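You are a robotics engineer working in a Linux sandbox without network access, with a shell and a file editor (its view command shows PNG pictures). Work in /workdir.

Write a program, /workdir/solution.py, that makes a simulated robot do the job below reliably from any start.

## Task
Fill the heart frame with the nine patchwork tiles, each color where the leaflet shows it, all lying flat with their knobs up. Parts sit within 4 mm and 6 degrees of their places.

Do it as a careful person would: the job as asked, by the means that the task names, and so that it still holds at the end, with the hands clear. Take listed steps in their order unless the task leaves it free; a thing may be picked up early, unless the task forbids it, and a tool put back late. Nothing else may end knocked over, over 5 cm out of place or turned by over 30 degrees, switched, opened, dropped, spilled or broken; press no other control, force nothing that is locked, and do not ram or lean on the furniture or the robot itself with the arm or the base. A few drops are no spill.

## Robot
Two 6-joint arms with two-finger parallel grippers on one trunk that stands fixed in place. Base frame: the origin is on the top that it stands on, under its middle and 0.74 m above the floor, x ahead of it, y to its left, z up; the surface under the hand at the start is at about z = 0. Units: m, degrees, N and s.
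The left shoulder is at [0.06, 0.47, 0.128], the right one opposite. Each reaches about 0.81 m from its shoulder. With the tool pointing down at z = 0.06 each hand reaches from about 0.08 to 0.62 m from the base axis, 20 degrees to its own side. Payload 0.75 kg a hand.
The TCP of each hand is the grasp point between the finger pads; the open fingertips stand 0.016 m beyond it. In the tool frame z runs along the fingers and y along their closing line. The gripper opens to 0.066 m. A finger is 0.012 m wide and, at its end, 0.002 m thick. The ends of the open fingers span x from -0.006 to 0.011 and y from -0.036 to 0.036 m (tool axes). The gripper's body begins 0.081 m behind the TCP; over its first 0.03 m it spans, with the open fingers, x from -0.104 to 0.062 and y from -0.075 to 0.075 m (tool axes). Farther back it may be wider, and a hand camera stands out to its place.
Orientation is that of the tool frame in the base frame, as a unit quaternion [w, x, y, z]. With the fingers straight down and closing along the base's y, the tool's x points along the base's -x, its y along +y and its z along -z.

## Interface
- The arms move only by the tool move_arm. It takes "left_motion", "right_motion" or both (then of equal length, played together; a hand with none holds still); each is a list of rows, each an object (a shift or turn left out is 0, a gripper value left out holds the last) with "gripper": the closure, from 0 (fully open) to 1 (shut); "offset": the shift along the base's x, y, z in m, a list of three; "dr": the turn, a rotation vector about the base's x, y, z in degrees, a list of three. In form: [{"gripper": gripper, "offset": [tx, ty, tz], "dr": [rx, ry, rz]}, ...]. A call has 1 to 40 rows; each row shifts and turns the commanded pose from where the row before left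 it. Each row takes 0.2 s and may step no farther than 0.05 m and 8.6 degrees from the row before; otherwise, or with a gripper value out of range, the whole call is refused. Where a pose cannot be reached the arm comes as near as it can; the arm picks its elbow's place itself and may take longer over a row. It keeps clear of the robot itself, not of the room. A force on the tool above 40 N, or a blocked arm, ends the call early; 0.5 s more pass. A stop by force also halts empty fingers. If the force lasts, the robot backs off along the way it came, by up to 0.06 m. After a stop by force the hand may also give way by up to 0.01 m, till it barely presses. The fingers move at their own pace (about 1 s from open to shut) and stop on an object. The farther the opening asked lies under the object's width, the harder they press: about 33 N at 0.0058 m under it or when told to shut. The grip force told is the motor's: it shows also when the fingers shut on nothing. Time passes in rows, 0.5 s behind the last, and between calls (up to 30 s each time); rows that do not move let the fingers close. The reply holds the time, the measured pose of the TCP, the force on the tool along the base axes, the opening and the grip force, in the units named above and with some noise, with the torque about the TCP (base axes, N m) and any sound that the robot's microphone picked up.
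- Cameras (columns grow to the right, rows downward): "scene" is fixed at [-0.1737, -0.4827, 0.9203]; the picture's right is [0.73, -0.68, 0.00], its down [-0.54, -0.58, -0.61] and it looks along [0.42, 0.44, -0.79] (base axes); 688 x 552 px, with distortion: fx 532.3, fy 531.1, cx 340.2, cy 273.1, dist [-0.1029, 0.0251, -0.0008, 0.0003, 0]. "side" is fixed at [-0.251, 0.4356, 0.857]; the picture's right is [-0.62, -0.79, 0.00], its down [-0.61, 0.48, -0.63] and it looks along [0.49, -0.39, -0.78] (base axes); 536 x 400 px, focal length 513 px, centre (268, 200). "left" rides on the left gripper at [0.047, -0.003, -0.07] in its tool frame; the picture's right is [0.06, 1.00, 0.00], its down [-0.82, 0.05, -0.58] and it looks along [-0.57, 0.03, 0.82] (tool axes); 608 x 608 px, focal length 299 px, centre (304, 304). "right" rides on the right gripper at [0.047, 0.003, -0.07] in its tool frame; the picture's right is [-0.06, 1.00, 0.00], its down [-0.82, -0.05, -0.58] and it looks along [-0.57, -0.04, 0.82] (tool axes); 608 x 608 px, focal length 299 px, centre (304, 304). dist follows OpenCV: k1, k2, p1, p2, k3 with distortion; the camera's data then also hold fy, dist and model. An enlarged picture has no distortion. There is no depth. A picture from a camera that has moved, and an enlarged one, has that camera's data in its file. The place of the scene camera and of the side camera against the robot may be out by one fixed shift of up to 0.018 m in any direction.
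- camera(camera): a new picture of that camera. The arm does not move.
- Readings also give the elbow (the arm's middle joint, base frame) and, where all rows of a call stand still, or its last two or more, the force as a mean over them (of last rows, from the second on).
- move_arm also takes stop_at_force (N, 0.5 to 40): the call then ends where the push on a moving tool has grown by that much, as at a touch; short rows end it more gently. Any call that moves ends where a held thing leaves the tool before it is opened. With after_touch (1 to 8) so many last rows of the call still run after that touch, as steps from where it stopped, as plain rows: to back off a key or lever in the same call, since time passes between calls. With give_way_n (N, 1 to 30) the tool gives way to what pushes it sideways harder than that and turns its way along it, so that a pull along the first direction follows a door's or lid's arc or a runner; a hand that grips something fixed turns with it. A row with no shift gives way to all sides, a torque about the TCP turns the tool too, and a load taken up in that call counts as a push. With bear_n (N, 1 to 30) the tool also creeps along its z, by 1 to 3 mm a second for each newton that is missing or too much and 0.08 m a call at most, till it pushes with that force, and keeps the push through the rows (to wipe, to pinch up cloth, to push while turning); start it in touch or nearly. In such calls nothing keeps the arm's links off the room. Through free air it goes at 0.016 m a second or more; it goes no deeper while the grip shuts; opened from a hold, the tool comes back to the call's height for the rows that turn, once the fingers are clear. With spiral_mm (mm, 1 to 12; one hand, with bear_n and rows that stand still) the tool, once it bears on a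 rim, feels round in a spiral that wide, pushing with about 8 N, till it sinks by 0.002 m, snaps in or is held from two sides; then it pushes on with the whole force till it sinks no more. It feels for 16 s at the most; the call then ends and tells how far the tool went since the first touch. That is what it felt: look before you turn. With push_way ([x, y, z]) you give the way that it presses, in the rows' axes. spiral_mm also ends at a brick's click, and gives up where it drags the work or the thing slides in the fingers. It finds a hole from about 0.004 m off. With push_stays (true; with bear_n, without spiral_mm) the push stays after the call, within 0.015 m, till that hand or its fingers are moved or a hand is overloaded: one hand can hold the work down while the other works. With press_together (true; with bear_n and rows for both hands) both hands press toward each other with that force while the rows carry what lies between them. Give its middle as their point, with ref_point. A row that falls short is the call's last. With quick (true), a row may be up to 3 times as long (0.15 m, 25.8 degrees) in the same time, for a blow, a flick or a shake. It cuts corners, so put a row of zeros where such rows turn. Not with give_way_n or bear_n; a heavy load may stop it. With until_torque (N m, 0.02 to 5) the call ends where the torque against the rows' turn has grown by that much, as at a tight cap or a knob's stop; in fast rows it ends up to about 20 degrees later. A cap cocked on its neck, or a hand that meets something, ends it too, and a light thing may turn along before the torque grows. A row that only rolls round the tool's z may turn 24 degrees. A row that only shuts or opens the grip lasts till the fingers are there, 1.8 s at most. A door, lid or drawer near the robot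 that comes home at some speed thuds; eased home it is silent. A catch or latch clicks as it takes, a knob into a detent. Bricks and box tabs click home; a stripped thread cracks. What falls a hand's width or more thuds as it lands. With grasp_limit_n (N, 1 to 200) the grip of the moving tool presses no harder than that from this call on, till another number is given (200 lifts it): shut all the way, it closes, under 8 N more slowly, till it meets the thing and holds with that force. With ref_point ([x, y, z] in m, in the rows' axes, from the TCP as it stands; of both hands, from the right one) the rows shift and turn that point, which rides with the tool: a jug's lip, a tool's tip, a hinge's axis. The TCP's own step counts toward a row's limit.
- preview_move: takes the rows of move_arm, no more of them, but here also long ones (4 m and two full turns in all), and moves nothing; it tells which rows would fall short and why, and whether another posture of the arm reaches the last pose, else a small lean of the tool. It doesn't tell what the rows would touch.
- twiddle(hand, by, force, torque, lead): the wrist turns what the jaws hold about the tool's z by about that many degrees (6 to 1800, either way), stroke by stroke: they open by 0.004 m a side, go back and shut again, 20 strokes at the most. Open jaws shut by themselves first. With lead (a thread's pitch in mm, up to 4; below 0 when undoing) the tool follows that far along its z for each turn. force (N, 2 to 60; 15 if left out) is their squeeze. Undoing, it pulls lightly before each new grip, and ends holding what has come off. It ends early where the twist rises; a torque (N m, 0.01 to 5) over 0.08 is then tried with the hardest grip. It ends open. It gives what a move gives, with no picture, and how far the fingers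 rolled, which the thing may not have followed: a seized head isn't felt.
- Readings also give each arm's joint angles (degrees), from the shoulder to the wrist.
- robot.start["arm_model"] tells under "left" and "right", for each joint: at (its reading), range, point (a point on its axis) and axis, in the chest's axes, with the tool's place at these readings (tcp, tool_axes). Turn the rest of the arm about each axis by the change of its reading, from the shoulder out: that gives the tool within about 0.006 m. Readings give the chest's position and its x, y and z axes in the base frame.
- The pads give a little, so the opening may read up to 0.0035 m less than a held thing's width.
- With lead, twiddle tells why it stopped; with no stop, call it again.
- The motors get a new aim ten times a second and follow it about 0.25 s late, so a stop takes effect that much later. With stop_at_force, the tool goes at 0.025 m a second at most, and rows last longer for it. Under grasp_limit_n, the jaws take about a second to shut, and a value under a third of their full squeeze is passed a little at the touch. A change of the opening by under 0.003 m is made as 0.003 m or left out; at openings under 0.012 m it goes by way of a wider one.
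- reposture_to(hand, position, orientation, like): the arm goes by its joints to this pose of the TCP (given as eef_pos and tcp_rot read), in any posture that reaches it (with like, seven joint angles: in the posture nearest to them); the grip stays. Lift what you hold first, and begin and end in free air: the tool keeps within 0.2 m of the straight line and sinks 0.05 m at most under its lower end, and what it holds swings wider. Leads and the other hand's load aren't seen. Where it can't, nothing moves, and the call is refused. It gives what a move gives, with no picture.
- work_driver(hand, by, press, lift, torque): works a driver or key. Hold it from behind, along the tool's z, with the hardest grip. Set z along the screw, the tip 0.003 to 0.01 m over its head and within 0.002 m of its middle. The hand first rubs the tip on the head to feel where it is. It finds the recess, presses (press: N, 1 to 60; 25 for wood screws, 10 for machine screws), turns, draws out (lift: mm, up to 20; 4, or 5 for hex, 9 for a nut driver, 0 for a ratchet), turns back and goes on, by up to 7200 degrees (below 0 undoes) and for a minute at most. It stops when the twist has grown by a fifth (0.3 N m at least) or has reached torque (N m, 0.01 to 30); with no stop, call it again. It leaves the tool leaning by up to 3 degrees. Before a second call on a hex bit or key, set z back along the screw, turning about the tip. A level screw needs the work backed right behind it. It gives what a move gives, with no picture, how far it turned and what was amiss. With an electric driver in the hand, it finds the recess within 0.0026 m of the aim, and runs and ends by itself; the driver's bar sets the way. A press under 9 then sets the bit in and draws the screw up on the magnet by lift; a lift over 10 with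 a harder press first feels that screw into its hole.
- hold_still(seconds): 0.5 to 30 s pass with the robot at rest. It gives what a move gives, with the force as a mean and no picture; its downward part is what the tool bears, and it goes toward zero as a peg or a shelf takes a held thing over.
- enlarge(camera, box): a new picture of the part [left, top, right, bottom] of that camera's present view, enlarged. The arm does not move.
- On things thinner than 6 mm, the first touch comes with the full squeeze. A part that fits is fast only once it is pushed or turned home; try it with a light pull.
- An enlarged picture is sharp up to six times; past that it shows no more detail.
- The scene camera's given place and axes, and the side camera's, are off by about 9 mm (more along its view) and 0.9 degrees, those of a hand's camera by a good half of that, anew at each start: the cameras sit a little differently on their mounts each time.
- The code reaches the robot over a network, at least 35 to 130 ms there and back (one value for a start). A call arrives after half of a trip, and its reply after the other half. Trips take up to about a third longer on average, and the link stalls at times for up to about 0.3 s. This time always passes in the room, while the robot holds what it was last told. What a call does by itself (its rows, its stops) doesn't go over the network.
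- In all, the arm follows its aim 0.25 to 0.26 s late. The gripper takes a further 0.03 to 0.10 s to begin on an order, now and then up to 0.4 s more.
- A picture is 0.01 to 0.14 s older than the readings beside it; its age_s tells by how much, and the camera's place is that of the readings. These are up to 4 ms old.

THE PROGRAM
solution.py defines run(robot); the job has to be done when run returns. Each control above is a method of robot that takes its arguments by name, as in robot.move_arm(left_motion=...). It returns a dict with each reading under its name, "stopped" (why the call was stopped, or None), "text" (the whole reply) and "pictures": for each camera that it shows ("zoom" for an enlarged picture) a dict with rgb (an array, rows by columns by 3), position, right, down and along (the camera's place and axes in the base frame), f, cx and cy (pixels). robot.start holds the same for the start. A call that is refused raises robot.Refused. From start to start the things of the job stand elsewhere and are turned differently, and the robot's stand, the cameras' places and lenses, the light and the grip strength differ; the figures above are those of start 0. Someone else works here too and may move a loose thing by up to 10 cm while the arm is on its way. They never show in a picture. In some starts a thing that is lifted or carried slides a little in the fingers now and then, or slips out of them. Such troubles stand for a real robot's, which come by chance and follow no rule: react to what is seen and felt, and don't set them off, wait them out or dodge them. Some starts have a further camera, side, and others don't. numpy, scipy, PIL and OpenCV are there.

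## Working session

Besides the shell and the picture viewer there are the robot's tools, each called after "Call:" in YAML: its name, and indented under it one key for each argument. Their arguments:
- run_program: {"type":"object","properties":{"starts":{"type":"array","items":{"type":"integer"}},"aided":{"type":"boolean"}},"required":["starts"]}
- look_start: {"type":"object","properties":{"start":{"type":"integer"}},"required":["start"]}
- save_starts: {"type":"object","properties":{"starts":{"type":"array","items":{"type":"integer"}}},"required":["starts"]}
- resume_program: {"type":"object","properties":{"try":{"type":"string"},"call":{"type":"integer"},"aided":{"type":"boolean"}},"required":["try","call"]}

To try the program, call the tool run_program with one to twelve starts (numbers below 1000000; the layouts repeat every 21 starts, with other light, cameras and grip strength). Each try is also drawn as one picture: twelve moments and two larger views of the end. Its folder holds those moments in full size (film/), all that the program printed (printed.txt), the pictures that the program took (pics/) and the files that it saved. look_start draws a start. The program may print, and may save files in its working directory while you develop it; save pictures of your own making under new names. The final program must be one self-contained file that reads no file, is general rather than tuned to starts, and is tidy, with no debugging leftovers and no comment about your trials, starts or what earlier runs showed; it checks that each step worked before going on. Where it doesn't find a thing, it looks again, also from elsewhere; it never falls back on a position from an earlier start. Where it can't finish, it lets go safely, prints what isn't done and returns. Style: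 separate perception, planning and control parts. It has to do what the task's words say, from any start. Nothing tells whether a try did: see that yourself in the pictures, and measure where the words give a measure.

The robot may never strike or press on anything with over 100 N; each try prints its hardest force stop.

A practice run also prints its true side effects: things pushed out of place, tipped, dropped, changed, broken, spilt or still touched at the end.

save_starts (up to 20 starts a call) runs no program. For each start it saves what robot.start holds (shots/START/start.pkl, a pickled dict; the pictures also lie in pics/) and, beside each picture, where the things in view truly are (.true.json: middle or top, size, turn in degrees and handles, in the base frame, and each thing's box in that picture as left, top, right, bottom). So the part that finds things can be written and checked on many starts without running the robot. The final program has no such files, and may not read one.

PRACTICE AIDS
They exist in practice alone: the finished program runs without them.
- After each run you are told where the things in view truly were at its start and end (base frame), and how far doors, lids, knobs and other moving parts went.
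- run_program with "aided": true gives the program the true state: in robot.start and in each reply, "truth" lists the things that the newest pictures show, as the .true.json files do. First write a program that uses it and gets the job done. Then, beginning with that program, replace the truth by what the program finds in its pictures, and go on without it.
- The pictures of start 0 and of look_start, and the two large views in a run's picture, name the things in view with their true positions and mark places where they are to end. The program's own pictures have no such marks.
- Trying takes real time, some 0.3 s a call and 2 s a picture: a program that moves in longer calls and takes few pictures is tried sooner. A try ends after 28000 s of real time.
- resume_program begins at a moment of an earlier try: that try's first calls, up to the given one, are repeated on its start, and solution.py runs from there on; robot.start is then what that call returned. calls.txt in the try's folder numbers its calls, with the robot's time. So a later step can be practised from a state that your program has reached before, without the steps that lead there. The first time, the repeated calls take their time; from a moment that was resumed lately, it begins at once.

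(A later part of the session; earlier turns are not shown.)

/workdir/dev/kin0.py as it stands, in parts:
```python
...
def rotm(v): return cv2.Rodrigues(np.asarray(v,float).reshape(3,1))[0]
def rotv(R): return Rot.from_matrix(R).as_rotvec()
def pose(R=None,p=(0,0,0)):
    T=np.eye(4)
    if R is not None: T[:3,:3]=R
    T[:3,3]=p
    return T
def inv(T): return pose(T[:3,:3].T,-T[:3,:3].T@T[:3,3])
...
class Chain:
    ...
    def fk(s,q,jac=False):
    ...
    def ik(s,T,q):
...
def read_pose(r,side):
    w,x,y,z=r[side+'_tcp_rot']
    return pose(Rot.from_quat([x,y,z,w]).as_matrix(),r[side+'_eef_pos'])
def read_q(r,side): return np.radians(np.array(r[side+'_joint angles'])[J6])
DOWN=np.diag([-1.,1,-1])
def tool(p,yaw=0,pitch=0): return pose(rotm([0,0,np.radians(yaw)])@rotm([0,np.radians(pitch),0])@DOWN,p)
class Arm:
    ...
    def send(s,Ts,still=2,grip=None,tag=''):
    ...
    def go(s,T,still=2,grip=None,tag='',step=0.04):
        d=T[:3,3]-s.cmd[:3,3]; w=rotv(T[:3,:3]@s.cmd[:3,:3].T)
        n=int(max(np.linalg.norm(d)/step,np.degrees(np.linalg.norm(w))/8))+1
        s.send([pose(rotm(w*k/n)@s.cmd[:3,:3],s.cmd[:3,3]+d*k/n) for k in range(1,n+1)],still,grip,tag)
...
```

```bash
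cd /workdir/dev; ls -la ../runs/004_start0/log.pkl; cat ../runs/004_start0/printed.txt | head; cat > u.py <<'E'
import pickle,cv2,numpy as np
from PIL import Image
np.set_printoptions(precision=2,suppress=True,linewidth=170)
def load(path):
    st,log=pickle.load(open(path,'rb'))
    for e in log:
        if e['kind']=='pic': e['pic']['rgb']=cv2.imdecode(e['pic']['jpg'],1)
    return st,log
def sheet(ims,path,cols=3,size=None):
    if size: ims=[cv2.resize(i,(size,size*i.shape[0]//i.shape[1]),interpolation=cv2.INTER_AREA) for i in ims]
    h=max(i.shape[0] for i in ims);w=max(i.shape[1] for i in ims)
    W=Image.new('RGB',(w*min(cols,len(ims)),h*((len(ims)+cols-1)//cols)))
    for i,m in enumerate(ims): W.paste(Image.fromarray(m),((i%cols)*w,(i//cols)*h))
    W.save(path)
E
python3 - <<'E'
from kin0 import *
from u import *
st,log=load('../runs/004_start0/log.pkl')
ch={s:Chain(st,s) for s in('left','right')}
for e in log:
    if e['kind']=='move':
        c=ch[e['side']]
        q=c.ik(read_pose(e['r'],e['side']),read_q(e['r'],e['side'])); qc=c.ik(e['cmd'],q)
        print(e['tag'],e['side'][0],np.degrees(q),'lag',np.degrees(qc-q))
sheet([e['pic']['rgb'] for e in log if e['kind']=='pic' and e['tag'] in('frame','tiles') and e['box'] is None],'../tmp/a.png',3,500)
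E
```

```text
-rw-r--r-- 1 agent agent 22483942 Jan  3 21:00 ../runs/004_start0/log.pkl
 l [ 24.88  -8.09 102.67   2.28 105.38   5.29] lag [ 0.25 -0.31  0.65 -0.46 -0.33 -0.04]
 r [ 61.81  47.62  11.41   1.63 123.12  62.74] lag [-4.77  5.43  0.    7.74 -2.44 -1.42]
 r [64.38 30.39 51.56 -0.21 91.72  4.51] lag [ -2.33  18.8  -26.37   0.21  13.96  -2.51]
 r [ 66.7   25.59  58.83  -7.48 101.75 124.98] lag [ -5.87   2.19   4.5    7.52 -12.88  -4.2 ]
 r [68.15 16.3  72.8  -0.57 84.27  7.9 ] lag [ -3.16  12.53 -11.19   0.57   5.34  -2.97]
 r [  64.31   23.9    60.06    8.27   99.89 -104.35] lag [  0.7    4.89   1.61  -8.32 -10.36  -0.69]
 r [ 56.23  19.66  81.5    5.49  74.51 -35.26] lag [  0.1   12.73 -12.42  -5.51   4.07   1.53]
 r [56.84 19.35 82.3  -7.04 73.99 58.13] lag [ -4.62  13.76 -12.53   7.07   3.15  -5.97]
 r [74.41 22.39 77.74 -8.03 77.98 75.33] lag [-6.43 10.91 -8.29  8.07 -0.71 -7.41]
 r [ 66.05  11.88  94.95 -15.3   49.9   33.34] lag [ -4.24  11.82 -11.     6.29   4.16  -7.46]
 r [61.37 20.33 71.45 -4.04 81.55 31.23] lag [ -3.83  14.94 -15.05   4.06   6.82  -3.76]
hys0 r [62.84 20.3  71.25 -3.97 81.67 31.38] lag [ -3.81  14.97 -14.85   4.     6.71  -3.91]
hys0 r [62.95 20.44 71.09 -3.98 81.84 31.45] lag [ -3.72  14.83 -14.69   4.     6.53  -3.97]
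hys0 r [63.12 20.34 71.19 -3.92 81.61 31.4 ] lag [ -3.68  14.93 -14.79   3.94   6.76  -3.92]
hys0 r [62.96 20.43 71.01 -3.81 81.77 31.23] lag [ -3.93  14.84 -14.6    3.83   6.6   -3.75]
hys0 r [62.76 20.4  71.19 -3.96 81.62 31.3 ] lag [ -4.13  14.87 -14.79   3.99   6.75  -3.83]
hys0 r [61.99 20.42 71.17 -3.83 81.67 31.11] lag [ -3.76  14.85 -14.77   3.85   6.71  -3.63]
hys0 r [61.59 20.4  71.21 -3.81 81.63 31.17] lag [ -3.76  14.87 -14.81   3.83   6.75  -3.7 ]
hys0 r [61.45 20.39 71.23 -3.8  81.61 31.14] lag [ -3.81  14.88 -14.82   3.82   6.76  -3.67]
hys0 r [61.41 20.46 71.08 -3.97 81.71 31.37] lag [ -3.98  14.81 -14.67   3.99   6.66  -3.89]
hys0 r [59.7  20.43 71.13 -3.95 81.71 31.44] lag [ -3.67  14.84 -14.73   3.97   6.67  -3.97]
hys0 r [61.4  20.44 71.1  -3.97 81.7  31.36] lag [ -3.87  14.83 -14.7    3.99   6.67  -3.89]
hys1 r [61.41 21.44 71.25 -3.95 81.69 31.41] lag [ -3.88  15.33 -14.85   3.97   6.69  -3.93]
hys1 r [61.33 21.37 72.08 -3.69 81.   31.24] lag [ -3.8   15.6  -15.68   3.71   7.37  -3.76]
hys1 r [61.32 22.15 71.7  -3.75 81.66 31.26] lag [ -3.79  15.02 -15.3    3.77   6.72  -3.78]
hys1 r [61.32 22.15 71.7  -3.75 81.66 31.26] lag [ -3.79  14.62 -15.3    3.77   6.72  -3.78]
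hys1 r [61.26 22.07 71.71 -3.59 81.56 31.29] lag [ -3.73  14.3  -15.31   3.61   6.82  -3.81]
hys1 r [61.32 22.13 71.31 -3.76 81.58 31.24] lag [ -3.79  13.84 -14.91   3.78   6.8   -3.77]
hys1 r [61.32 21.94 71.33 -3.84 81.84 31.35] lag [ -3.79  13.63 -14.93   3.86   6.54  -3.87]
hys1 r [61.33 21.96 71.28 -3.84 81.87 31.36] lag [ -3.8   13.41 -14.88   3.86   6.51  -3.88]
hys1 r [61.32 22.04 70.78 -3.84 82.28 31.32] lag [ -3.79  13.13 -14.38   3.86   6.1   -3.84]
hys1 r [61.28 20.78 70.65 -3.7  82.2  31.2 ] lag [ -3.75  12.99 -14.25   3.72   6.17  -3.72]
hys1 r [61.29 20.84 71.05 -3.71 81.58 31.24] lag [ -3.76  14.43 -14.65   3.73   6.79  -3.77]
hys2 r [61.33 20.82 73.71 -3.65 82.03 31.38] lag [ -3.8   14.45 -14.31   3.67   6.35  -3.9 ]
hys2 r [61.31 20.78 74.28 -3.47 81.98 31.25] lag [ -3.78  14.49 -14.48   3.49   6.4   -3.77]
hys2 r [61.32 20.79 74.59 -3.63 81.99 31.28] lag [ -3.79  14.48 -14.39   3.65   6.38  -3.81]
hys2 r [61.29 20.77 74.56 -3.55 81.95 31.24] lag [ -3.76  14.5  -15.16   3.57   6.42  -3.76]
hys2 r [61.33 20.76 73.54 -3.66 81.95 31.37] lag [ -3.79  14.51 -14.94   3.68   6.43  -3.89]
hys2 r [61.32 20.76 73.   -3.66 81.99 31.34] lag [ -3.79  14.51 -15.2    3.69   6.39  -3.86]
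hys2 r [61.27 20.77 71.79 -3.59 81.96 31.1 ] lag [ -3.73  14.5  -14.79   3.62   6.41  -3.63]
hys2 r [61.32 20.77 71.62 -3.69 81.9  31.28] lag [ -3.79  14.5  -15.02   3.71   6.48  -3.8 ]
hys2 r [61.31 20.74 71.34 -3.7  81.88 31.26] lag [ -3.78  14.53 -15.14   3.72   6.49  -3.78]
hys2 r [61.35 20.79 68.89 -4.   81.77 31.32] lag [ -3.81  14.48 -15.49   4.02   6.6   -3.84]
hys2 r [61.34 20.8  70.52 -3.87 82.   31.27] lag [ -3.8   14.47 -14.12   3.89   6.38  -3.79]
hys3 r [61.33 20.75 70.9  -1.11 81.76 31.29] lag [ -3.8   14.52 -14.5    4.13   6.61  -3.81]
hys3 r [61.35 20.75 70.89 -0.54 81.68 31.26] lag [ -3.81  14.52 -14.49   3.96   6.69  -3.78]
hys3 r [61.27 20.79 70.82  0.04 81.78 31.24] lag [ -3.74  14.48 -14.42   3.78   6.6   -3.77]
hys3 r [61.3  20.77 70.89 -0.69 81.83 31.22] lag [ -3.76  14.5  -14.49   3.71   6.54  -3.75]
hys3 r [61.32 20.78 70.85 -1.51 81.88 31.31] lag [ -3.79  14.49 -14.45   3.73   6.49  -3.84]
hys3 r [61.31 20.79 70.82 -2.24 81.84 31.26] lag [ -3.78  14.48 -14.42   3.66   6.53  -3.78]
hys3 r [61.32 20.75 70.87 -2.89 82.   31.18] lag [ -3.79  14.52 -14.47   3.51   6.37  -3.7 ]
hys3 r [61.19 20.79 70.85 -3.21 81.98 31.19] lag [ -3.66  14.48 -14.45   3.43   6.39  -3.71]
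hys3 r [61.21 20.84 70.73 -3.93 82.14 31.15] lag [ -3.68  14.43 -14.33   3.75   6.23  -3.68]
hys3 r [61.17 20.78 70.87 -6.46 82.04 31.19] lag [ -3.64  14.49 -14.47   3.48   6.34  -3.72]
hys3 r [61.21 20.82 70.77 -3.85 82.2  31.14] lag [ -3.68  14.45 -14.37   3.87   6.18  -3.67]
hys4 r [61.19 20.74 70.94 -3.54 84.63 31.05] lag [ -3.66  14.53 -14.54   3.57   6.75  -3.58]
hys4 r [61.18 20.73 70.91 -3.61 85.57 31.16] lag [ -3.65  14.54 -14.51   3.63   6.21  -3.69]
hys4 r [61.2  20.78 70.87 -3.52 85.79 31.06] lag [ -3.67  14.49 -14.47   3.54   6.38  -3.58]
hys4 r [61.18 20.86 70.72 -3.53 85.54 31.16] lag [ -3.65  14.41 -14.32   3.55   5.84  -3.68]
hys4 r [61.18 20.74 70.85 -3.55 84.39 31.05] lag [ -3.65  14.53 -14.45   3.57   6.19  -3.58]
hys4 r [61.19 20.79 70.78 -3.56 84.09 31.07] lag [ -3.66  14.48 -14.38   3.58   5.68  -3.6 ]
hys4 r [61.19 20.79 70.8  -3.58 82.93 31.1 ] lag [ -3.65  14.48 -14.4    3.6    6.04  -3.63]
hys4 r [61.2  20.78 70.72 -3.6  82.36 31.11] lag [ -3.67  14.49 -14.32   3.62   6.21  -3.63]
hys4 r [61.2  20.81 70.68 -3.6  82.38 31.1 ] lag [ -3.67  14.46 -14.28   3.62   5.8   -3.62]
hys4 r [61.23 20.74 70.85 -4.03 78.88 31.35] lag [ -3.7   14.53 -14.45   4.05   6.49  -3.87]
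hys4 r [61.26 20.82 70.85 -3.88 81.64 31.32] lag [ -3.72  14.45 -14.45   3.9    6.73  -3.85]
hys5 r [61.34 20.7  71.07 -4.27 82.07 34.29] lag [ -3.8   14.57 -14.67   4.29   6.31  -3.82]
hys5 r [61.3  20.74 70.92 -4.11 82.34 34.46] lag [ -3.77  14.53 -14.52   4.13   6.04  -3.58]
hys5 r [61.32 20.68 71.01 -4.15 82.   34.96] lag [ -3.78  14.59 -14.61   4.18   6.38  -3.68]
hys5 r [61.36 20.75 70.9  -4.23 82.13 34.9 ] lag [ -3.83  14.52 -14.5    4.25   6.25  -4.42]
hys5 r [61.36 20.76 70.88 -4.01 82.1  33.93] lag [ -3.82  14.51 -14.47   4.03   6.28  -4.25]
hys5 r [61.37 20.8  70.81 -4.04 82.17 32.99] lag [ -3.83  14.47 -14.41   4.06   6.2   -4.11]
hys5 r [61.29 20.78 70.84 -3.82 82.13 31.95] lag [ -3.76  14.49 -14.44   3.84   6.25  -3.87]
hys5 r [61.13 20.82 70.75 -3.69 82.23 31.3 ] lag [ -3.6   14.45 -14.35   3.71   6.15  -3.62]
hys5 r [61.1  20.81 70.99 -3.84 81.82 31.05] lag [ -3.57  14.46 -14.59   3.86   6.55  -3.78]
hys5 r [61.12 20.79 71.05 -3.44 81.78 28.17] lag [ -3.59  14.48 -14.65   3.46   6.6   -3.69]
hys5 r [61.1  20.74 71.14 -3.51 81.58 30.81] lag [ -3.57  14.53 -14.74   3.53   6.8   -3.34]
 r [61.1  20.74 71.14 -3.51 81.58 30.81] lag [ -3.57  14.53 -14.74   3.53   6.8   -3.34]
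 r [61.1  20.74 71.16 -3.69 81.74 31.29] lag [ -3.56  14.53 -14.76   3.71   6.64  -3.82]
 r [61.13 20.73 71.18 -3.7  81.74 31.33] lag [ -3.6   14.54 -14.77   3.72   6.64  -3.85]
 r [61.22 20.74 71.11 -3.79 81.72 31.43] lag [ -3.69  14.53 -14.71   3.81   6.66  -3.95]
 r [61.26 20.73 71.13 -3.79 81.71 31.47] lag [ -3.73  14.54 -14.73   3.82   6.66  -3.99]
 r [61.26 20.68 71.21 -3.8  81.52 31.47] lag [ -3.73  14.59 -14.8    3.82   6.86  -3.99]
 r [ 43.56  -3.51 109.6   -5.72  68.85  44.99] lag [-4.32 13.34 -7.17  5.75 -1.07 -5.82]
 r [ 43.29  -4.38 109.85   4.7   68.09 -28.52] lag [ 1.   14.91 -8.41 -4.72 -0.02  2.76]
 r [35.9  11.93 89.28 -4.48 72.65 36.26] lag [ -2.4   15.24 -13.37   4.5    4.32  -2.82]
 r [ 36.12  12.01  89.24  -8.39  81.18 106.86] lag [-4.23  8.99 -3.39  8.44 -8.02 -5.03]
 r [ 9.96 12.29 88.84 -0.84 71.73 10.24] lag [  1.45  15.6  -14.12   0.85   5.71   1.12]
 r [10.32 12.27 89.22 -8.18 77.6  81.54] lag [-1.87 10.82 -6.68  8.23 -3.21 -3.15]
 r [ 66.49 -30.33 132.35  -7.82  74.55  68.06] lag [-11.95  14.29  -0.     7.86 -10.82 -13.6 ]
 r [ 66.1  -30.24 132.93   1.43  70.01  -4.86] lag [-4.28 16.84 -3.04 -1.44 -6.45 -3.37]
 l [24.78 19.87 87.72  0.49 72.87 24.71] lag [ 0.39  0.43 -0.79 -0.47 -0.06  0.41]
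 l [23.21 16.09 94.51 -0.72 70.56 93.31] lag [-0.41 -1.13  0.53  0.77 -0.57 -0.56]
 l [ 28.41  -0.8  116.33  -0.02  64.92  28.72] lag [ 0.2  -0.46  0.48  0.04 -0.44 -0.16]
 l [ 33.76  -1.23 116.95   1.09  65.38 -36.22] lag [ 0.98 -0.39  0.31 -1.11 -0.97  0.93]
 l [ 42.33  10.44 101.65   0.13  67.86  42.24] lag [ 0.29  0.55 -0.85 -0.09  0.38  0.32]
 l [ 46.7   11.84  99.79   1.    69.03 -23.09] lag [ 0.83  0.18 -0.48 -1.02 -0.33  0.58]
 l [ 60.56  -4.94 120.98  -0.48  64.11  60.73] lag [ 0.22  0.13 -0.04  0.52 -0.22 -0.  ]
 l [ 65.48  -2.84 118.48   0.8   64.51  -4.38] lag [ 0.89  0.95 -0.91 -0.8  -0.15  0.71]
 l [ 42.92 -19.47 134.77   0.14  64.34  42.59] lag [ 0.45  0.49  0.15 -0.11 -0.25  0.73]
 l [ 50.31 -18.43 134.38   0.89  64.47 -19.91] lag [ 1.39  0.95 -0.74 -0.9  -0.58  1.58]
```

View /workdir/tmp/a.png

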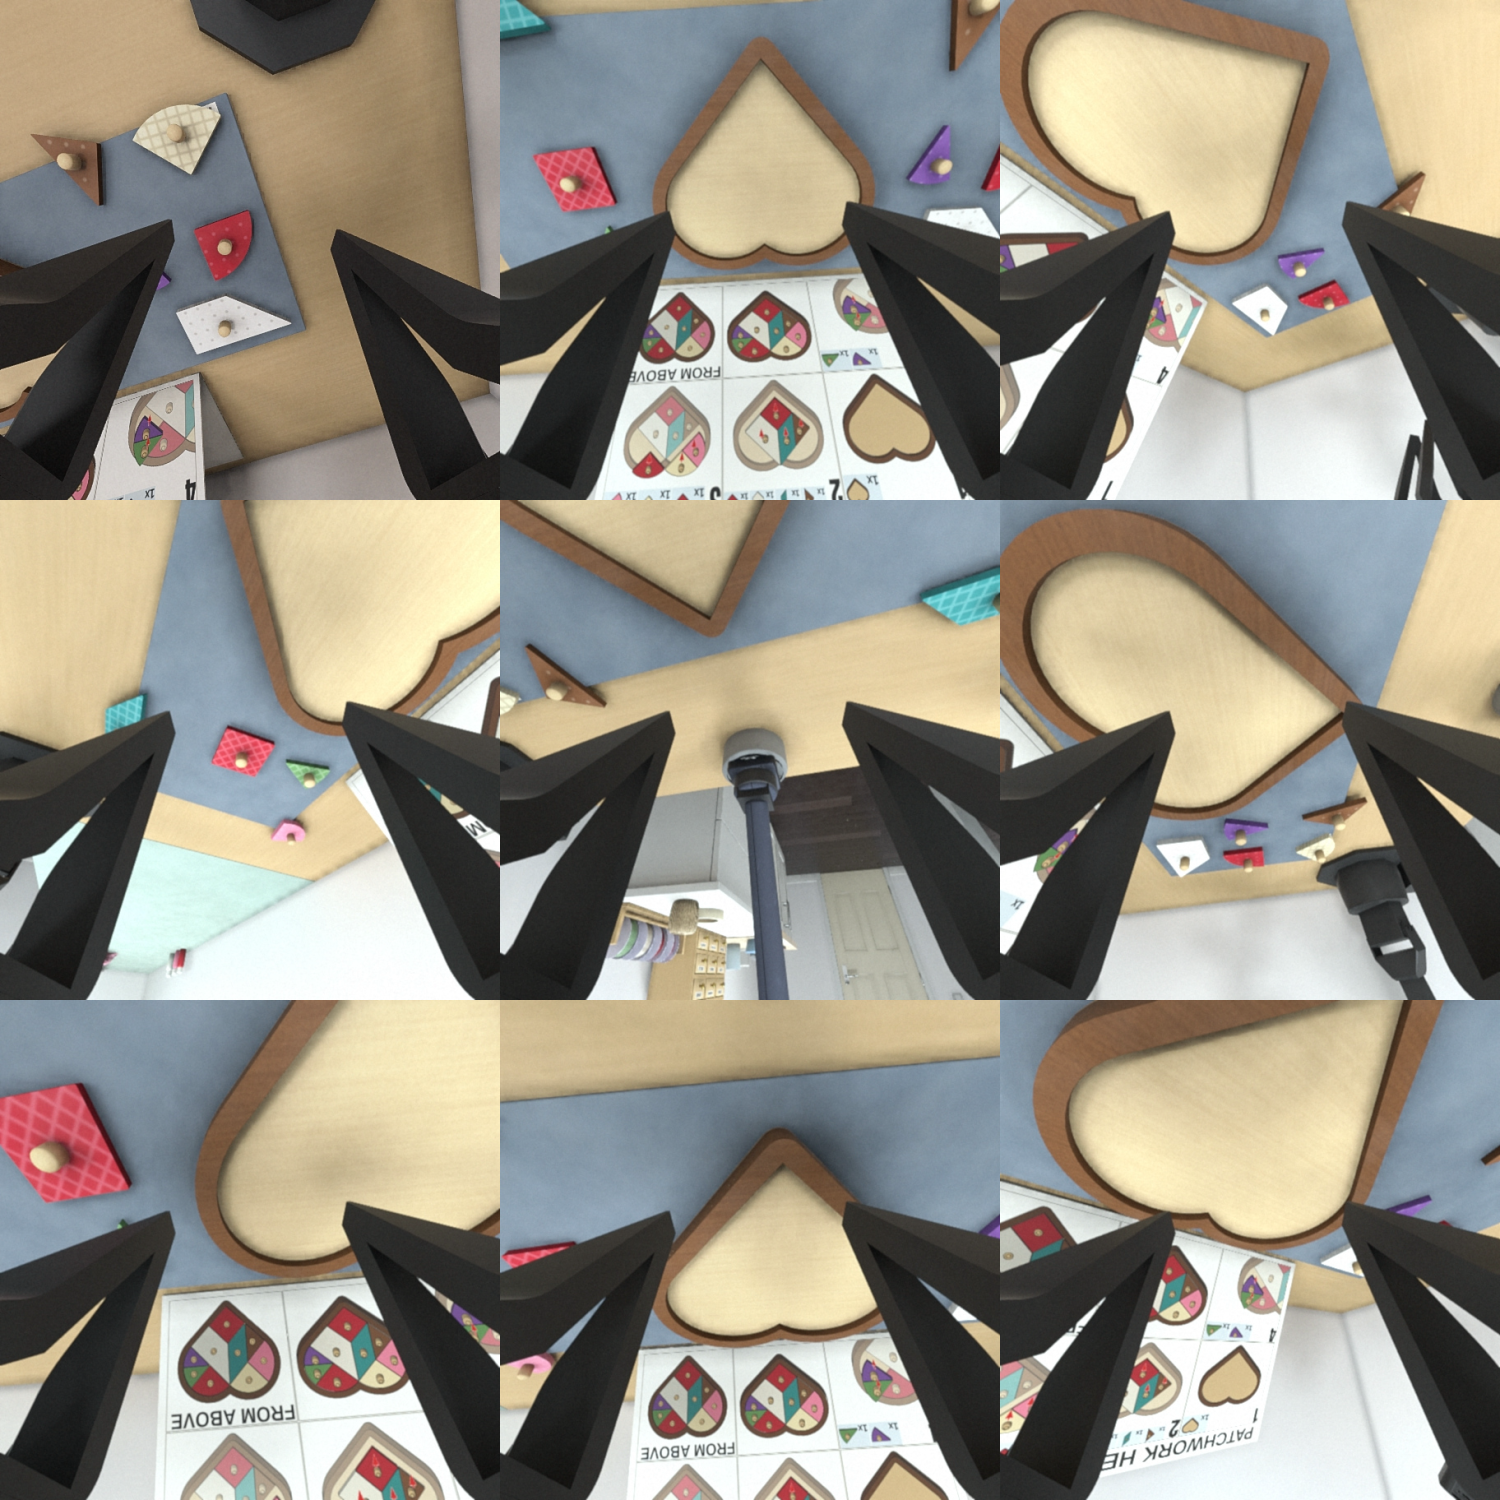

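```bash
cd /workdir/dev; cat > geo.py <<'E'
from kin0 import *
from u import *
from scipy.optimize import least_squares
def camT(p):
    R=np.array([p['right'],p['down'],p['along']]).T
    return pose(Rot.from_matrix(R).as_matrix(),p['position'])
def proj(p,T,P):
    Q=P@T[:3,:3].T+T[:3,3]
    return np.c_[p['f']*Q[:,0]/Q[:,2]+p['cx']-0.5,p['f']*Q[:,1]/Q[:,2]+p['cy']-0.5],Q[:,2]
def heart(r=0.07,step=0.003):
    h=r/2**.5;P=[];N=[]
    for s in (1,-1):
        for t in np.arange(0.004,2*r,step): P.append([s*t/2**.5,t/2**.5]);N.append([s/2**.5,-1/2**.5])
        for a in np.arange(-np.pi/4,np.radians(120),step/r): P.append([s*(h+r*np.cos(a)),3*h+r*np.sin(a)]);N.append([s*np.cos(a),np.sin(a)])
    return np.array(P),np.array(N)
def measure(p,uv,n,rad,thr=4):
    im=p.setdefault('fl',cv2.GaussianBlur(p['rgb'].astype(np.float32),(0,0),0.6))
    s=np.arange(-rad-1,rad+1.01,0.25);t=np.c_[-n[:,1],n[:,0]]
    pr=0
    for k in (-2,-1,0,1,2):
        X=(uv[:,None]+s[None,:,None]*n[:,None]+k*t[:,None]).astype(np.float32)
        pr=pr+cv2.remap(im,X[...,0],X[...,1],cv2.INTER_CUBIC)/5
    g=np.linalg.norm(pr[:,4:]-pr[:,:-4],axis=2);s=s[2:-2]
    pk=(g[:,1:-1]>g[:,:-2])&(g[:,1:-1]>=g[:,2:])
    sc=g[:,1:-1]*pk*np.exp(-0.5*(s[1:-1]/(rad*0.6))**2)
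    i=sc.argmax(1)+1;k=np.arange(len(i))
    a,b,c=g[k,i-1],g[k,i],g[k,i+1]
    off=s[i]+0.125*(a-c)/np.minimum(a-2*b+c,-1e-6)
    return off,(b>thr)&(sc.max(1)>0)
def fingermask(p):
    im=cv2.GaussianBlur(p['rgb'],(0,0),1.5).astype(int)
    m=((im.max(2)<75)&(im.max(2)-im.min(2)<16)).astype(np.uint8)
    m=cv2.morphologyEx(m,cv2.MORPH_OPEN,np.ones((5,5)))
    n,l,stt,c=cv2.connectedComponentsWithStats(m)
    keep=[i for i in range(1,n) if stt[i,1]+stt[i,3]>600]
    return cv2.dilate(np.isin(l,keep).astype(np.uint8),np.ones((15,15)))>0
def observe(p,T,P,Tn,vis,rad):
    uv,z=proj(p,T,P);u2,_=proj(p,T,P+Tn*1e-4)
    t=u2-uv;t/=np.linalg.norm(t,axis=1)[:,None];n=np.c_[t[:,1],-t[:,0]]
    ok=vis&(z>0.02)&(uv>5).all(1)&(uv<602).all(1)
    if 'fm' not in p: p['fm']=fingermask(p)
    ii=np.clip(uv,0,607).astype(int);ok&=~p['fm'][ii[:,1],ii[:,0]]
    idx=np.nonzero(ok)[0]
    if len(idx)==0: return idx,uv[:0],n[:0]
    off,good=measure(p,uv[idx],n[idx],rad)
    idx=idx[good]
    return idx,uv[idx]+n[idx]*off[good,None],n[idx]
def dT(x): return pose(rotm(x[3:6]),x[:3])
HP,HN=heart()
def frame_pts(g):
    di,do,zf,zb=g[:4]
    return np.vstack([np.c_[HP+HN*d,np.full(len(HP),z)] for d,z in((di,0),(do,0),(di,-zf),(do,-zb))])
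FT=np.tile(np.c_[-HN[:,1],HN[:,0],0*HN[:,0]],(4,1))
def frame_vis(p,T,g,sep):
    P=frame_pts(g);C=inv(T)[:3,3];n=len(HP)
    uv,z=proj(p,T,P);u2,_=proj(p,T,P+FT*1e-4);t=u2-uv;t/=np.linalg.norm(t,axis=1)[:,None]
    d=uv[2*n:]-uv[:2*n];w=np.abs(d[:,0]*t[:2*n,1]-d[:,1]*t[:2*n,0])
    face=((C[:2]-P[:2*n,:2])*np.vstack([-HN,HN])).sum(1)>0
    return np.r_[~face|(w>sep),face&((w>sep)|(sep>10))]
def fit_frame(p,T,g,rads=(25,15,8,4,2,2)):
    P=frame_pts(g)
    for rad in rads:
        idx,q,n=observe(p,T,P,FT,frame_vis(p,T,g,2*rad+1),rad)
        f=lambda x:((proj(p,dT(x)@T,P[idx])[0]-q)*n).sum(1)
        r=least_squares(lambda x:np.r_[f(x),x*20],np.zeros(6),loss='cauchy',f_scale=rad/5,x_scale=0.01);T=dT(r.x)@T
    return T,np.median(np.abs(r.fun)),len(idx)
def draw(p,T,P,im=None):
    im=p['rgb'].copy() if im is None else im
    uv,z=proj(p,T,P)
    for u in uv[z>0.01]:
        if abs(u).max()<2000: cv2.circle(im,(int(round(u[0])),int(round(u[1]))),1,(0,255,0),-1)
    return im
E
cat > fitframe.py <<'E'
from geo import *
st,log=load('../runs/004_start0/log.pkl')
W=pose(rotm([0,0,np.radians(-89)]),[0.328,0,0.038])@pose(None,[0,-0.10925,0])
g=np.array([0.0015,0.0155,0.015,0.029])
E=[e for e in log if e['kind']=='pic' and e['tag']=='frame']
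Ts=[]
for e in E[::3]:
    T,res,n=fit_frame(e['pic'],inv(camT(e['pic']))@W,g);Ts.append(T);print(res,n)
for it,rad in enumerate((5,4,3,3)):
    obs=[]
    for k,e in enumerate(E):
        p=e['pic'];T=Ts[k//3]
        obs.append(observe(p,T,frame_pts(g),FT,frame_vis(p,T,g,2*rad),rad))
    def f(x):
        P=frame_pts(x[:4])
        return np.concatenate([((proj(e['pic'],dT(x[4+6*(k//3):])@Ts[k//3],P[o[0]])[0]-o[1])*o[2]).sum(1) for k,(e,o) in enumerate(zip(E,obs))])
    r=least_squares(f,np.r_[g,np.zeros(6*len(Ts))],loss='cauchy',f_scale=0.5,x_scale=0.01)
    g=r.x[:4];Ts=[dT(r.x[4+6*k:])@T for k,T in enumerate(Ts)];print(g*1e3,np.median(abs(r.fun)))
for e,T in zip(E[::3],Ts):
    C=W@inv(T);M=camT(e['pic']);print((C[:3,3]-M[:3,3])*1e3,np.degrees(rotv(C[:3,:3]@M[:3,:3].T)))
sheet([draw(E[k]['pic'],Ts[k//3],frame_pts(g)[frame_vis(E[k]['pic'],Ts[k//3],g,4)]) for k in (3,16,22)],'../tmp/a.png')
T=None
for e in log:
    if e['kind']=='pic' and e['tag'].startswith('hys'):
        M=camT(e['pic'])
        T,res,n=fit_frame(e['pic'],inv(M)@W if T is None else inv(M)@M0@T,g,(25,15,8,4,2,2) if T is None else (6,3,2,2));M0=M
        off=inv(M)@read_pose(e['r'],'right')
        C=W@inv(T)@off;M=M@off
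        print(e['tag'],(C[:3,3]-M[:3,3])*1e3,np.degrees(rotv(C[:3,:3]@M[:3,:3].T)),'%.2f'%res)
E
python3 fitframe.py
```

```text
0.22059153190308697 339
0.5974367774340554 401
0.45280378709435704 181
0.22683979797461237 155
0.5565811848517581 429
0.2906717479032227 184
0.45415934512777206 229
0.7014398038241423 362
[ 0.76 15.71 13.37 26.72] 0.3739294159727672
[ 0.96 15.99 12.63 27.27] 0.31926797485422154
[ 1.09 16.15 12.39 26.95] 0.3066047747639802
[ 1.31 16.41 11.98 26.72] 0.31154243147176675
[ 0.61 -9.3   9.83] [3.13 2.36 1.59]
[ 2.56 -7.15  3.16] [2.36 2.9  0.67]
[102.57  32.72  65.68] [-0.51 24.72 -3.31]
[113.3   88.22  16.55] [-16.6   22.04  -0.47]
[ 5.44 -6.78 -1.58] [ 3.26  3.59 -0.23]
[-0.37 -7.25  0.95] [ 2.7   3.23 -0.31]
[-3.28  0.43 23.3 ] [ 1.29  3.28 -0.35]
[ 4.65 -8.18  1.42] [ 2.29  3.76 -0.36]
hys [-4.23 -4.09  2.28] [2.34 2.65 0.2 ] 0.20
hys0 [-4.01 -4.34  2.4 ] [2.34 2.8  0.19] 0.19
hys0 [-4.11 -3.98  2.51] [2.31 2.77 0.18] 0.20
hys0 [-4.13 -3.98  2.4 ] [2.31 2.75 0.18] 0.19
hys0 [-3.94 -4.11  2.3 ] [2.33 2.78 0.2 ] 0.20
hys0 [-4.11 -3.91  2.34] [2.3  2.71 0.19] 0.20
hys0 [-3.95 -3.97  2.23] [2.34 2.67 0.24] 0.21
hys0 [-4.29 -3.88  2.49] [2.33 2.65 0.22] 0.22
hys0 [-4.59 -3.82  2.3 ] [2.32 2.57 0.23] 0.19
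hys0 [-4.03 -4.01  2.32] [2.35 2.65 0.22] 0.21
hys0 [-4.82 -4.05  2.42] [2.42 2.43 0.2 ] 0.18
hys0 [-4.24 -3.84  2.35] [2.32 2.59 0.21] 0.21
hys1 [-4.37 -4.03  2.19] [2.4  2.69 0.14] 0.20
hys1 [-4.03 -3.98  2.08] [2.39 2.72 0.13] 0.18
hys1 [-4.19 -3.88  2.47] [2.4  2.77 0.11] 0.19
hys1 [-4.22 -4.02  2.39] [2.42 2.77 0.1 ] 0.20
hys1 [-4.17 -4.07  2.48] [2.45 2.78 0.09] 0.20
hys1 [-4.04 -3.98  2.38] [2.42 2.74 0.08] 0.23
hys1 [-4.01 -3.77  2.32] [2.39 2.74 0.11] 0.21
hys1 [-3.91 -3.89  2.28] [2.42 2.77 0.14] 0.21
hys1 [-4.25 -3.89  2.37] [2.4  2.66 0.12] 0.21
hys1 [-4.2  -4.24  2.42] [2.38 2.67 0.2 ] 0.21
hys1 [-4.16 -3.99  2.37] [2.35 2.65 0.2 ] 0.19
hys2 [-4.4  -3.93  2.31] [2.41 2.8  0.01] 0.16
hys2 [-4.19 -3.79  2.45] [ 2.43  2.83 -0.01] 0.19
hys2 [-4.37 -3.9   2.44] [ 2.45  2.83 -0.05] 0.17
hys2 [-4.24 -3.93  2.42] [ 2.46  2.85 -0.04] 0.16
hys2 [-4.3  -3.96  2.36] [2.41 2.81 0.04] 0.18
hys2 [-4.33 -3.82  2.21] [2.41 2.8  0.06] 0.18
hys2 [-3.75 -3.91  2.52] [2.4  2.76 0.14] 0.20
hys2 [-4.16 -3.95  2.34] [2.34 2.68 0.17] 0.21
hys2 [-4.3  -3.97  2.17] [2.35 2.61 0.15] 0.19
hys2 [-3.8  -4.1   2.55] [2.34 2.59 0.35] 0.20
hys2 [-4.44 -3.97  2.36] [2.33 2.54 0.18] 0.20
hys3 [-4.38 -3.66  2.8 ] [2.44 2.53 0.18] 0.20
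hys3 [-4.03 -3.7   2.81] [2.44 2.62 0.18] 0.20
hys3 [-4.38 -3.56  3.18] [2.43 2.61 0.24] 0.20
hys3 [-4.05 -3.53  3.17] [2.42 2.63 0.23] 0.22
hys3 [-4.6  -3.82  2.58] [2.43 2.56 0.2 ] 0.20
hys3 [-4.27 -3.43  2.44] [2.38 2.56 0.19] 0.23
hys3 [-4.16 -4.    2.69] [2.39 2.69 0.24] 0.21
hys3 [-4.6  -3.86  2.26] [2.35 2.58 0.22] 0.22
hys3 [-4.56 -4.02  2.06] [2.33 2.58 0.19] 0.21
hys3 [-4.52 -4.2   1.79] [2.29 2.63 0.19] 0.19
hys3 [-4.26 -4.23  2.39] [2.37 2.63 0.19] 0.21
hys4 [-4.32 -4.01  2.65] [2.41 2.75 0.17] 0.19
hys4 [-4.35 -3.93  2.45] [2.43 2.85 0.19] 0.19
hys4 [-4.43 -3.97  2.73] [2.45 2.87 0.18] 0.16
hys4 [-4.51 -3.89  2.83] [2.41 2.81 0.15] 0.18
hys4 [-4.29 -3.85  2.69] [2.39 2.81 0.21] 0.19
hys4 [-4.27 -4.02  2.36] [2.38 2.76 0.19] 0.20
hys4 [-4.24 -3.97  2.6 ] [2.37 2.67 0.18] 0.19
hys4 [-4.26 -3.86  2.42] [2.4  2.6  0.22] 0.21
hys4 [-4.14 -3.89  2.48] [2.4  2.65 0.22] 0.19
hys4 [-3.68 -3.92  2.25] [2.33 2.55 0.24] 0.20
hys4 [-4.05 -4.04  2.38] [2.35 2.6  0.22] 0.20
hys5 [-4.21 -3.9   2.47] [2.36 2.71 0.22] 0.19
hys5 [-4.23 -3.91  2.38] [2.38 2.71 0.19] 0.20
hys5 [-4.19 -3.94  2.21] [2.39 2.71 0.21] 0.18
hys5 [-3.93 -4.05  2.26] [2.41 2.77 0.24] 0.20
hys5 [-4.31 -4.07  2.43] [2.36 2.68 0.21] 0.21
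hys5 [-4.03 -4.39  2.5 ] [2.43 2.78 0.28] 0.21
hys5 [-4.84 -3.8   2.24] [2.35 2.49 0.2 ] 0.21
hys5 [-4.33 -3.95  2.48] [2.35 2.62 0.19] 0.21
hys5 [-4.57 -4.02  2.08] [2.35 2.51 0.19] 0.18
hys5 [-4.29 -4.13  2.36] [2.38 2.6  0.19] 0.21
hys5 [-4.14 -4.05  2.52] [2.35 2.65 0.22] 0.21
```

View /workdir/tmp/a.png

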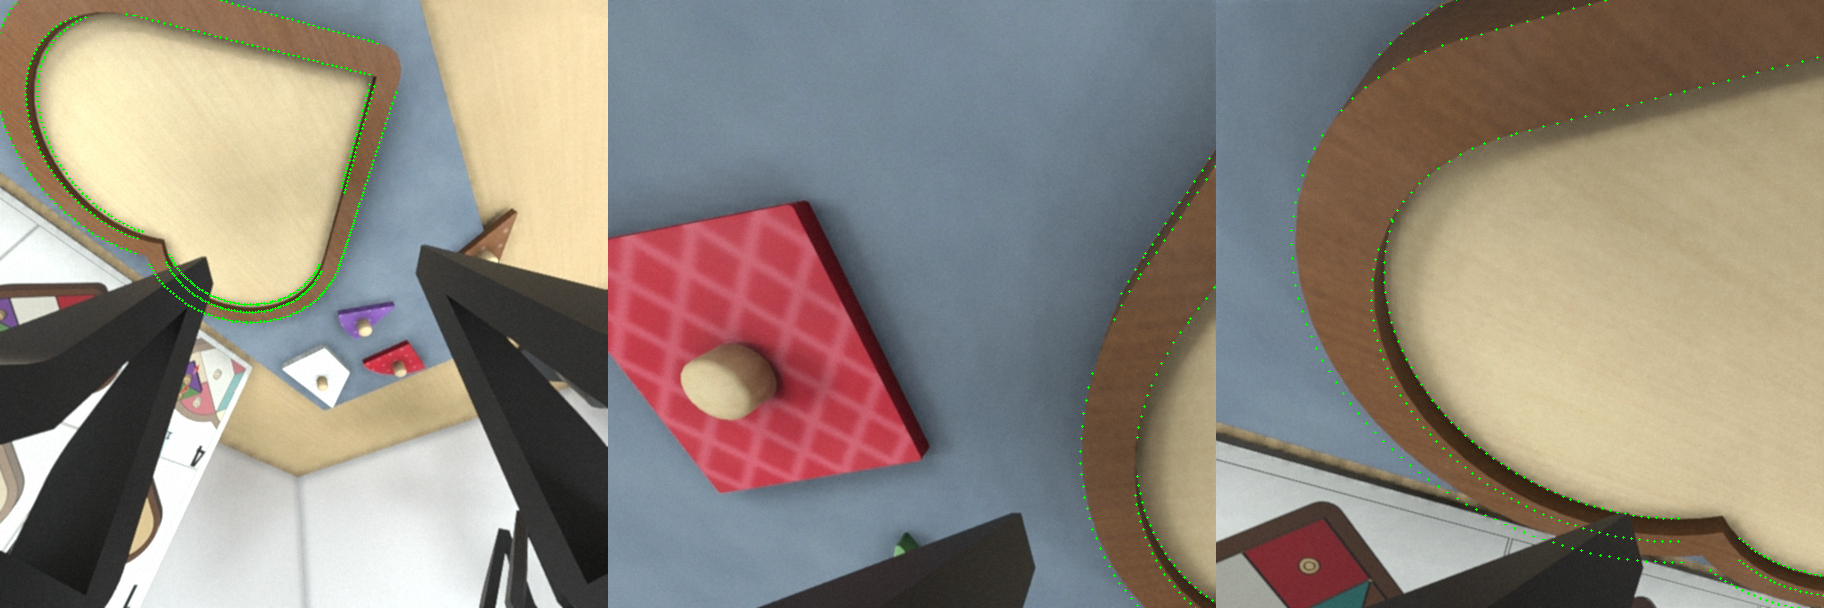

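```bash
cd /workdir/dev; cat > fitframe2.py <<'E'
from geo import *
st,log=load('../runs/004_start0/log.pkl')
W=pose(rotm([0,0,np.radians(-89)]),[0.328,0,0.038])@pose(None,[0,-0.10925,0])
g=np.array([0.0015,0.0155,0.011,0.029])
E=[e for e in log if e['kind']=='pic' and e['tag']=='frame']
E=E[:9]+E[12:]
Ts=[]
for e in E[::3]:
    M=camT(e['pic']);M=pose(rotm(np.radians([2.6,3,0.2]))@M[:3,:3],M[:3,3]+[0.002,-0.007,0.001])
    T,res,n=fit_frame(e['pic'],inv(M)@W,g,(10,8,6,4,2,2));Ts.append(T);print(res,n)
for it,rad in enumerate((6,5,5,4,4,3,3,3)):
    obs=[]
    for k,e in enumerate(E):
        p=e['pic'];T=Ts[k//3]
        obs.append(observe(p,T,frame_pts(g),FT,frame_vis(p,T,g,2*rad),rad))
    def f(x):
        P=frame_pts(x[:4])
        return np.concatenate([((proj(e['pic'],dT(x[4+6*(k//3):])@Ts[k//3],P[o[0]])[0]-o[1])*o[2]).sum(1) for k,(e,o) in enumerate(zip(E,obs))])
    r=least_squares(f,np.r_[g,np.zeros(6*len(Ts))],loss='cauchy',f_scale=0.5,x_scale=0.01)
    g=r.x[:4];Ts=[dT(r.x[4+6*k:])@T for k,T in enumerate(Ts)];print(g*1e3,np.median(abs(r.fun)))
for e,T in zip(E[::3],Ts):
    C=W@inv(T);M=camT(e['pic']);print((C[:3,3]-M[:3,3])*1e3,np.degrees(rotv(C[:3,:3]@M[:3,:3].T)))
E=[e for e in log if e['kind']=='pic' and e['tag']=='tile' and e['box']]
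sheet([e['pic']['rgb'] for e in E],'../tmp/a.png',6,304)
E
python3 fitframe2.py
```

```text
0.14694765767483473 273
0.5774743977845196 397
0.2936434318383589 177
0.6378324471812906 432
0.41838260544652633 189
0.5155478085668976 406
0.5927782503633791 482
[ 0.52 15.52  8.55 26.41] 0.17496911941628138
[ 0.51 15.54  8.6  26.08] 0.12640109530072274
[ 0.51 15.55  8.6  26.12] 0.13625018450672727
[ 0.51 15.55  8.56 25.99] 0.13313800846738386
[ 0.5  15.54  8.56 26.01] 0.13397664219864971
[ 0.5  15.55  8.48 26.21] 0.14514905304409573
[ 0.5  15.55  8.48 26.19] 0.1443672907867949
[ 0.5  15.55  8.48 26.18] 0.14440029075286887
[ 0.06 -9.36  6.93] [3.18 2.12 1.57]
[ 5.   -7.05  2.11] [2.39 3.27 0.69]
[-2.42 -4.11  4.32] [2.24 3.24 0.52]
[ 2.86 -4.09 -0.66] [ 2.69  2.73 -0.37]
[-1.96 -6.4   1.88] [ 2.68  2.6  -0.36]
[-1.33 -5.03  2.76] [ 1.92  3.05 -0.27]
[ 2.15 -5.84  0.47] [ 1.85  2.71 -0.62]
```

View /workdir/tmp/a.png

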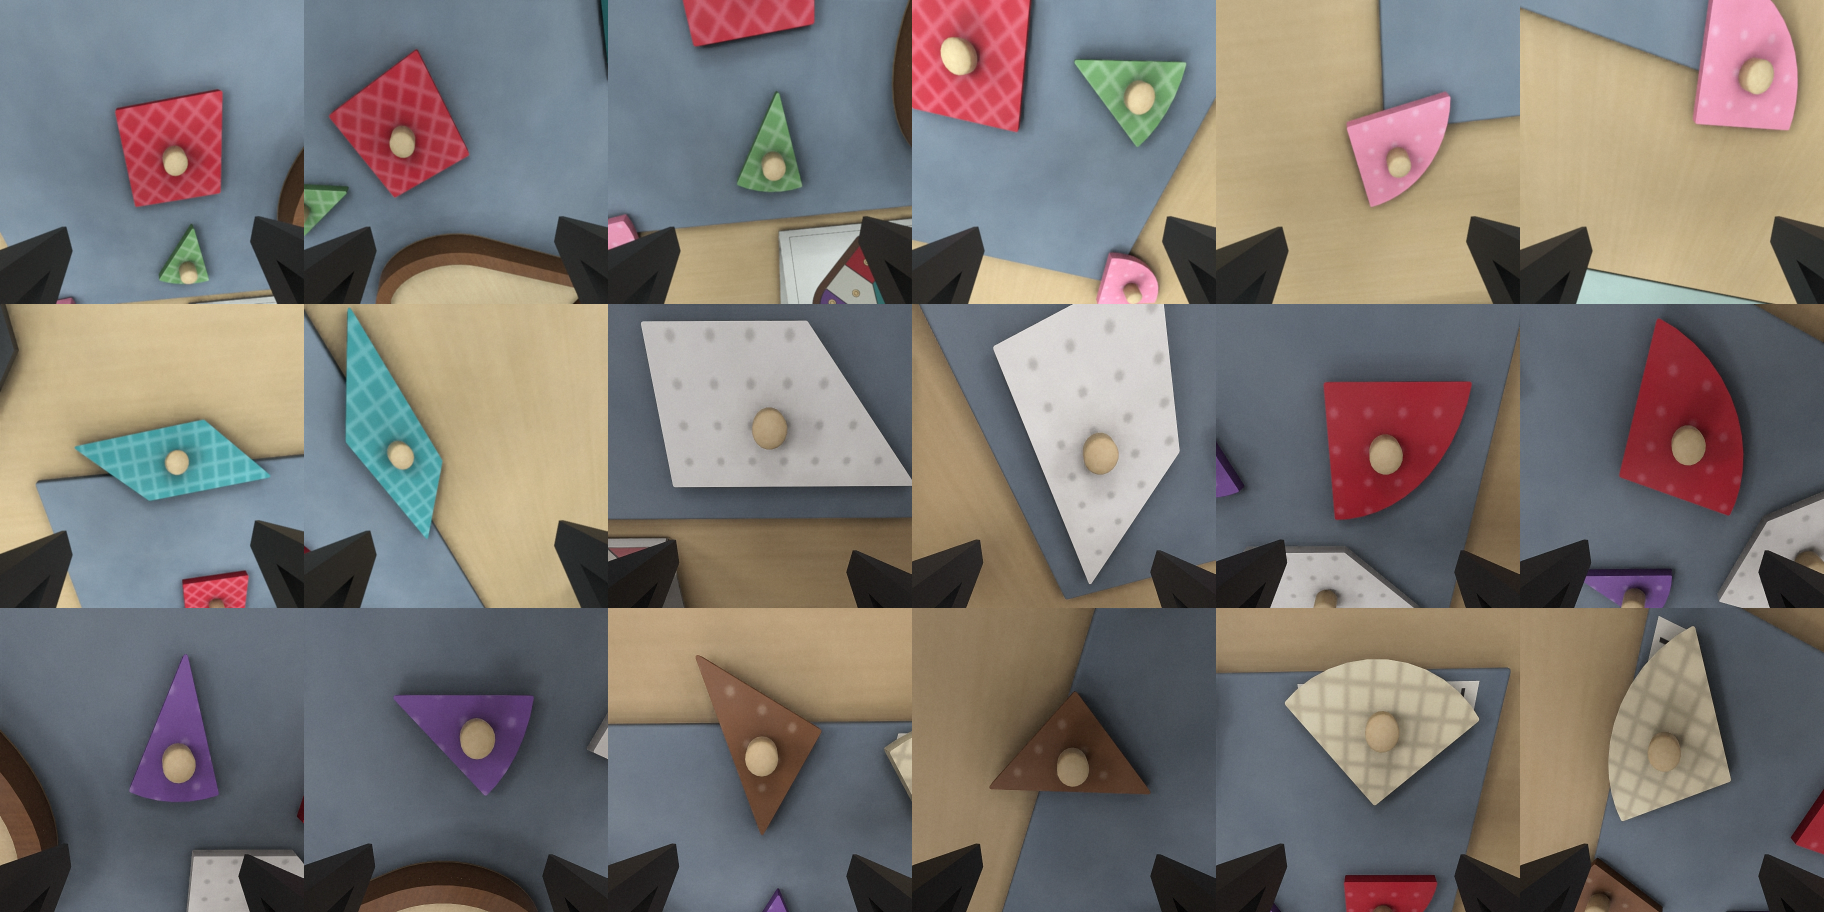

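```bash
cd /workdir
cat > dev/exp2.py <<'E'
import pickle
def run(robot):
    log=[]
    A=Arm(robot,'right',log); A.cmd[:3,:3]=DOWN
    rng=np.random.default_rng(0)
    band=np.radians([0.3,1.2,0.75,0.35,0.5,0.4])
    try:
        P=np.array([0.32,-0.03,0.10])
        A.go(tool(P,30,0),still=4)
        q0=A.ch.ik(A.cmd,read_q(A.r,'right'))
        for i in range(5): A.send([],still=5,tag='rest')
        for j in (0,1,2,4):
            q=q0.copy()
            for d in [1]*10+[-1]*16+[1]*6:
                q[j]+=d*band[j]/4
                A.send([A.ch.fk(q)],still=1,tag='ramp%d'%j)
        def tgt(): return tool(P+rng.uniform(-1,1,3)*0.003,30,0)
        for i in range(12):
            T=tgt(); U=T.copy();U[2,3]+=0.03
            A.go(U,still=0,tag='up');A.go(T,still=2,step=0.005,tag='down')
        for name,amp,n,per in (('d2',3,20,2),('d4',2,24,4),('d2small',1.2,20,2)):
            for i in range(12):
                q=A.ch.ik(tgt(),q0)
                A.send([A.ch.fk(q+band*amp*(1-k/n)*np.cos(2*np.pi*k/per)*(0.5 if k==0 else 1)*np.array([1,.7,-1,1,1,1])) for k in range(n+1)],still=1,tag=name)
    finally:
        pickle.dump((dict(robot.start,pictures=None),log),open('log.pkl','wb'))
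E
cat dev/kin0.py dev/exp2.py > solution.py
cat > dev/an2.py <<'E'
from kin0 import *
from u import *
import sys,collections
def qmeas(c,r,side):
    q=read_q(r,side);M=read_pose(r,side)
    C,J=c.fk(q,True);e=np.r_[M[:3,3]-C[:3,3],rotv(M[:3,:3]@C[:3,:3].T)]
    w=np.r_[[1/1e-4]*3,[1/8e-4]*3]
    return q+np.linalg.lstsq(np.vstack([J*w[:,None],np.eye(6)/6e-4]),np.r_[e*w,np.zeros(6)],rcond=None)[0]
def table(path):
    st,log=load(path);D=collections.defaultdict(list)
    for e in log:
        if e['kind']!='move': continue
        c=Chain(st,e['side']);q=qmeas(c,e['r'],e['side']);qc=c.ik(e['cmd'],q);M=read_pose(e['r'],e['side'])
        d=M[:3,3]-e['cmd'][:3,3];u=M[:2,3]-c.pt[1,:2];u/=np.linalg.norm(u)
        D[e['tag']].append(np.r_[np.degrees(qc),np.degrees(q),1e3*d[:2]@u,1e3*(u[0]*d[1]-u[1]*d[0]),1e3*d[2]])
    return {k:np.array(v) for k,v in D.items()}
if __name__=='__main__':
  for k,a in table(sys.argv[1]).items():
    lag=a[:,:6]-a[:,6:12]
    print(k,'lag mean',lag.mean(0),'sd',lag.std(0),'rtz mean',a[:,12:].mean(0),'sd',a[:,12:].std(0))
    if k.startswith('ramp'):
        j=int(k[-1]);print('  q  ',a[:,6+j]-a[0,6+j]);print('  lag',lag[:,j])
E
```

```text
(no output)
```

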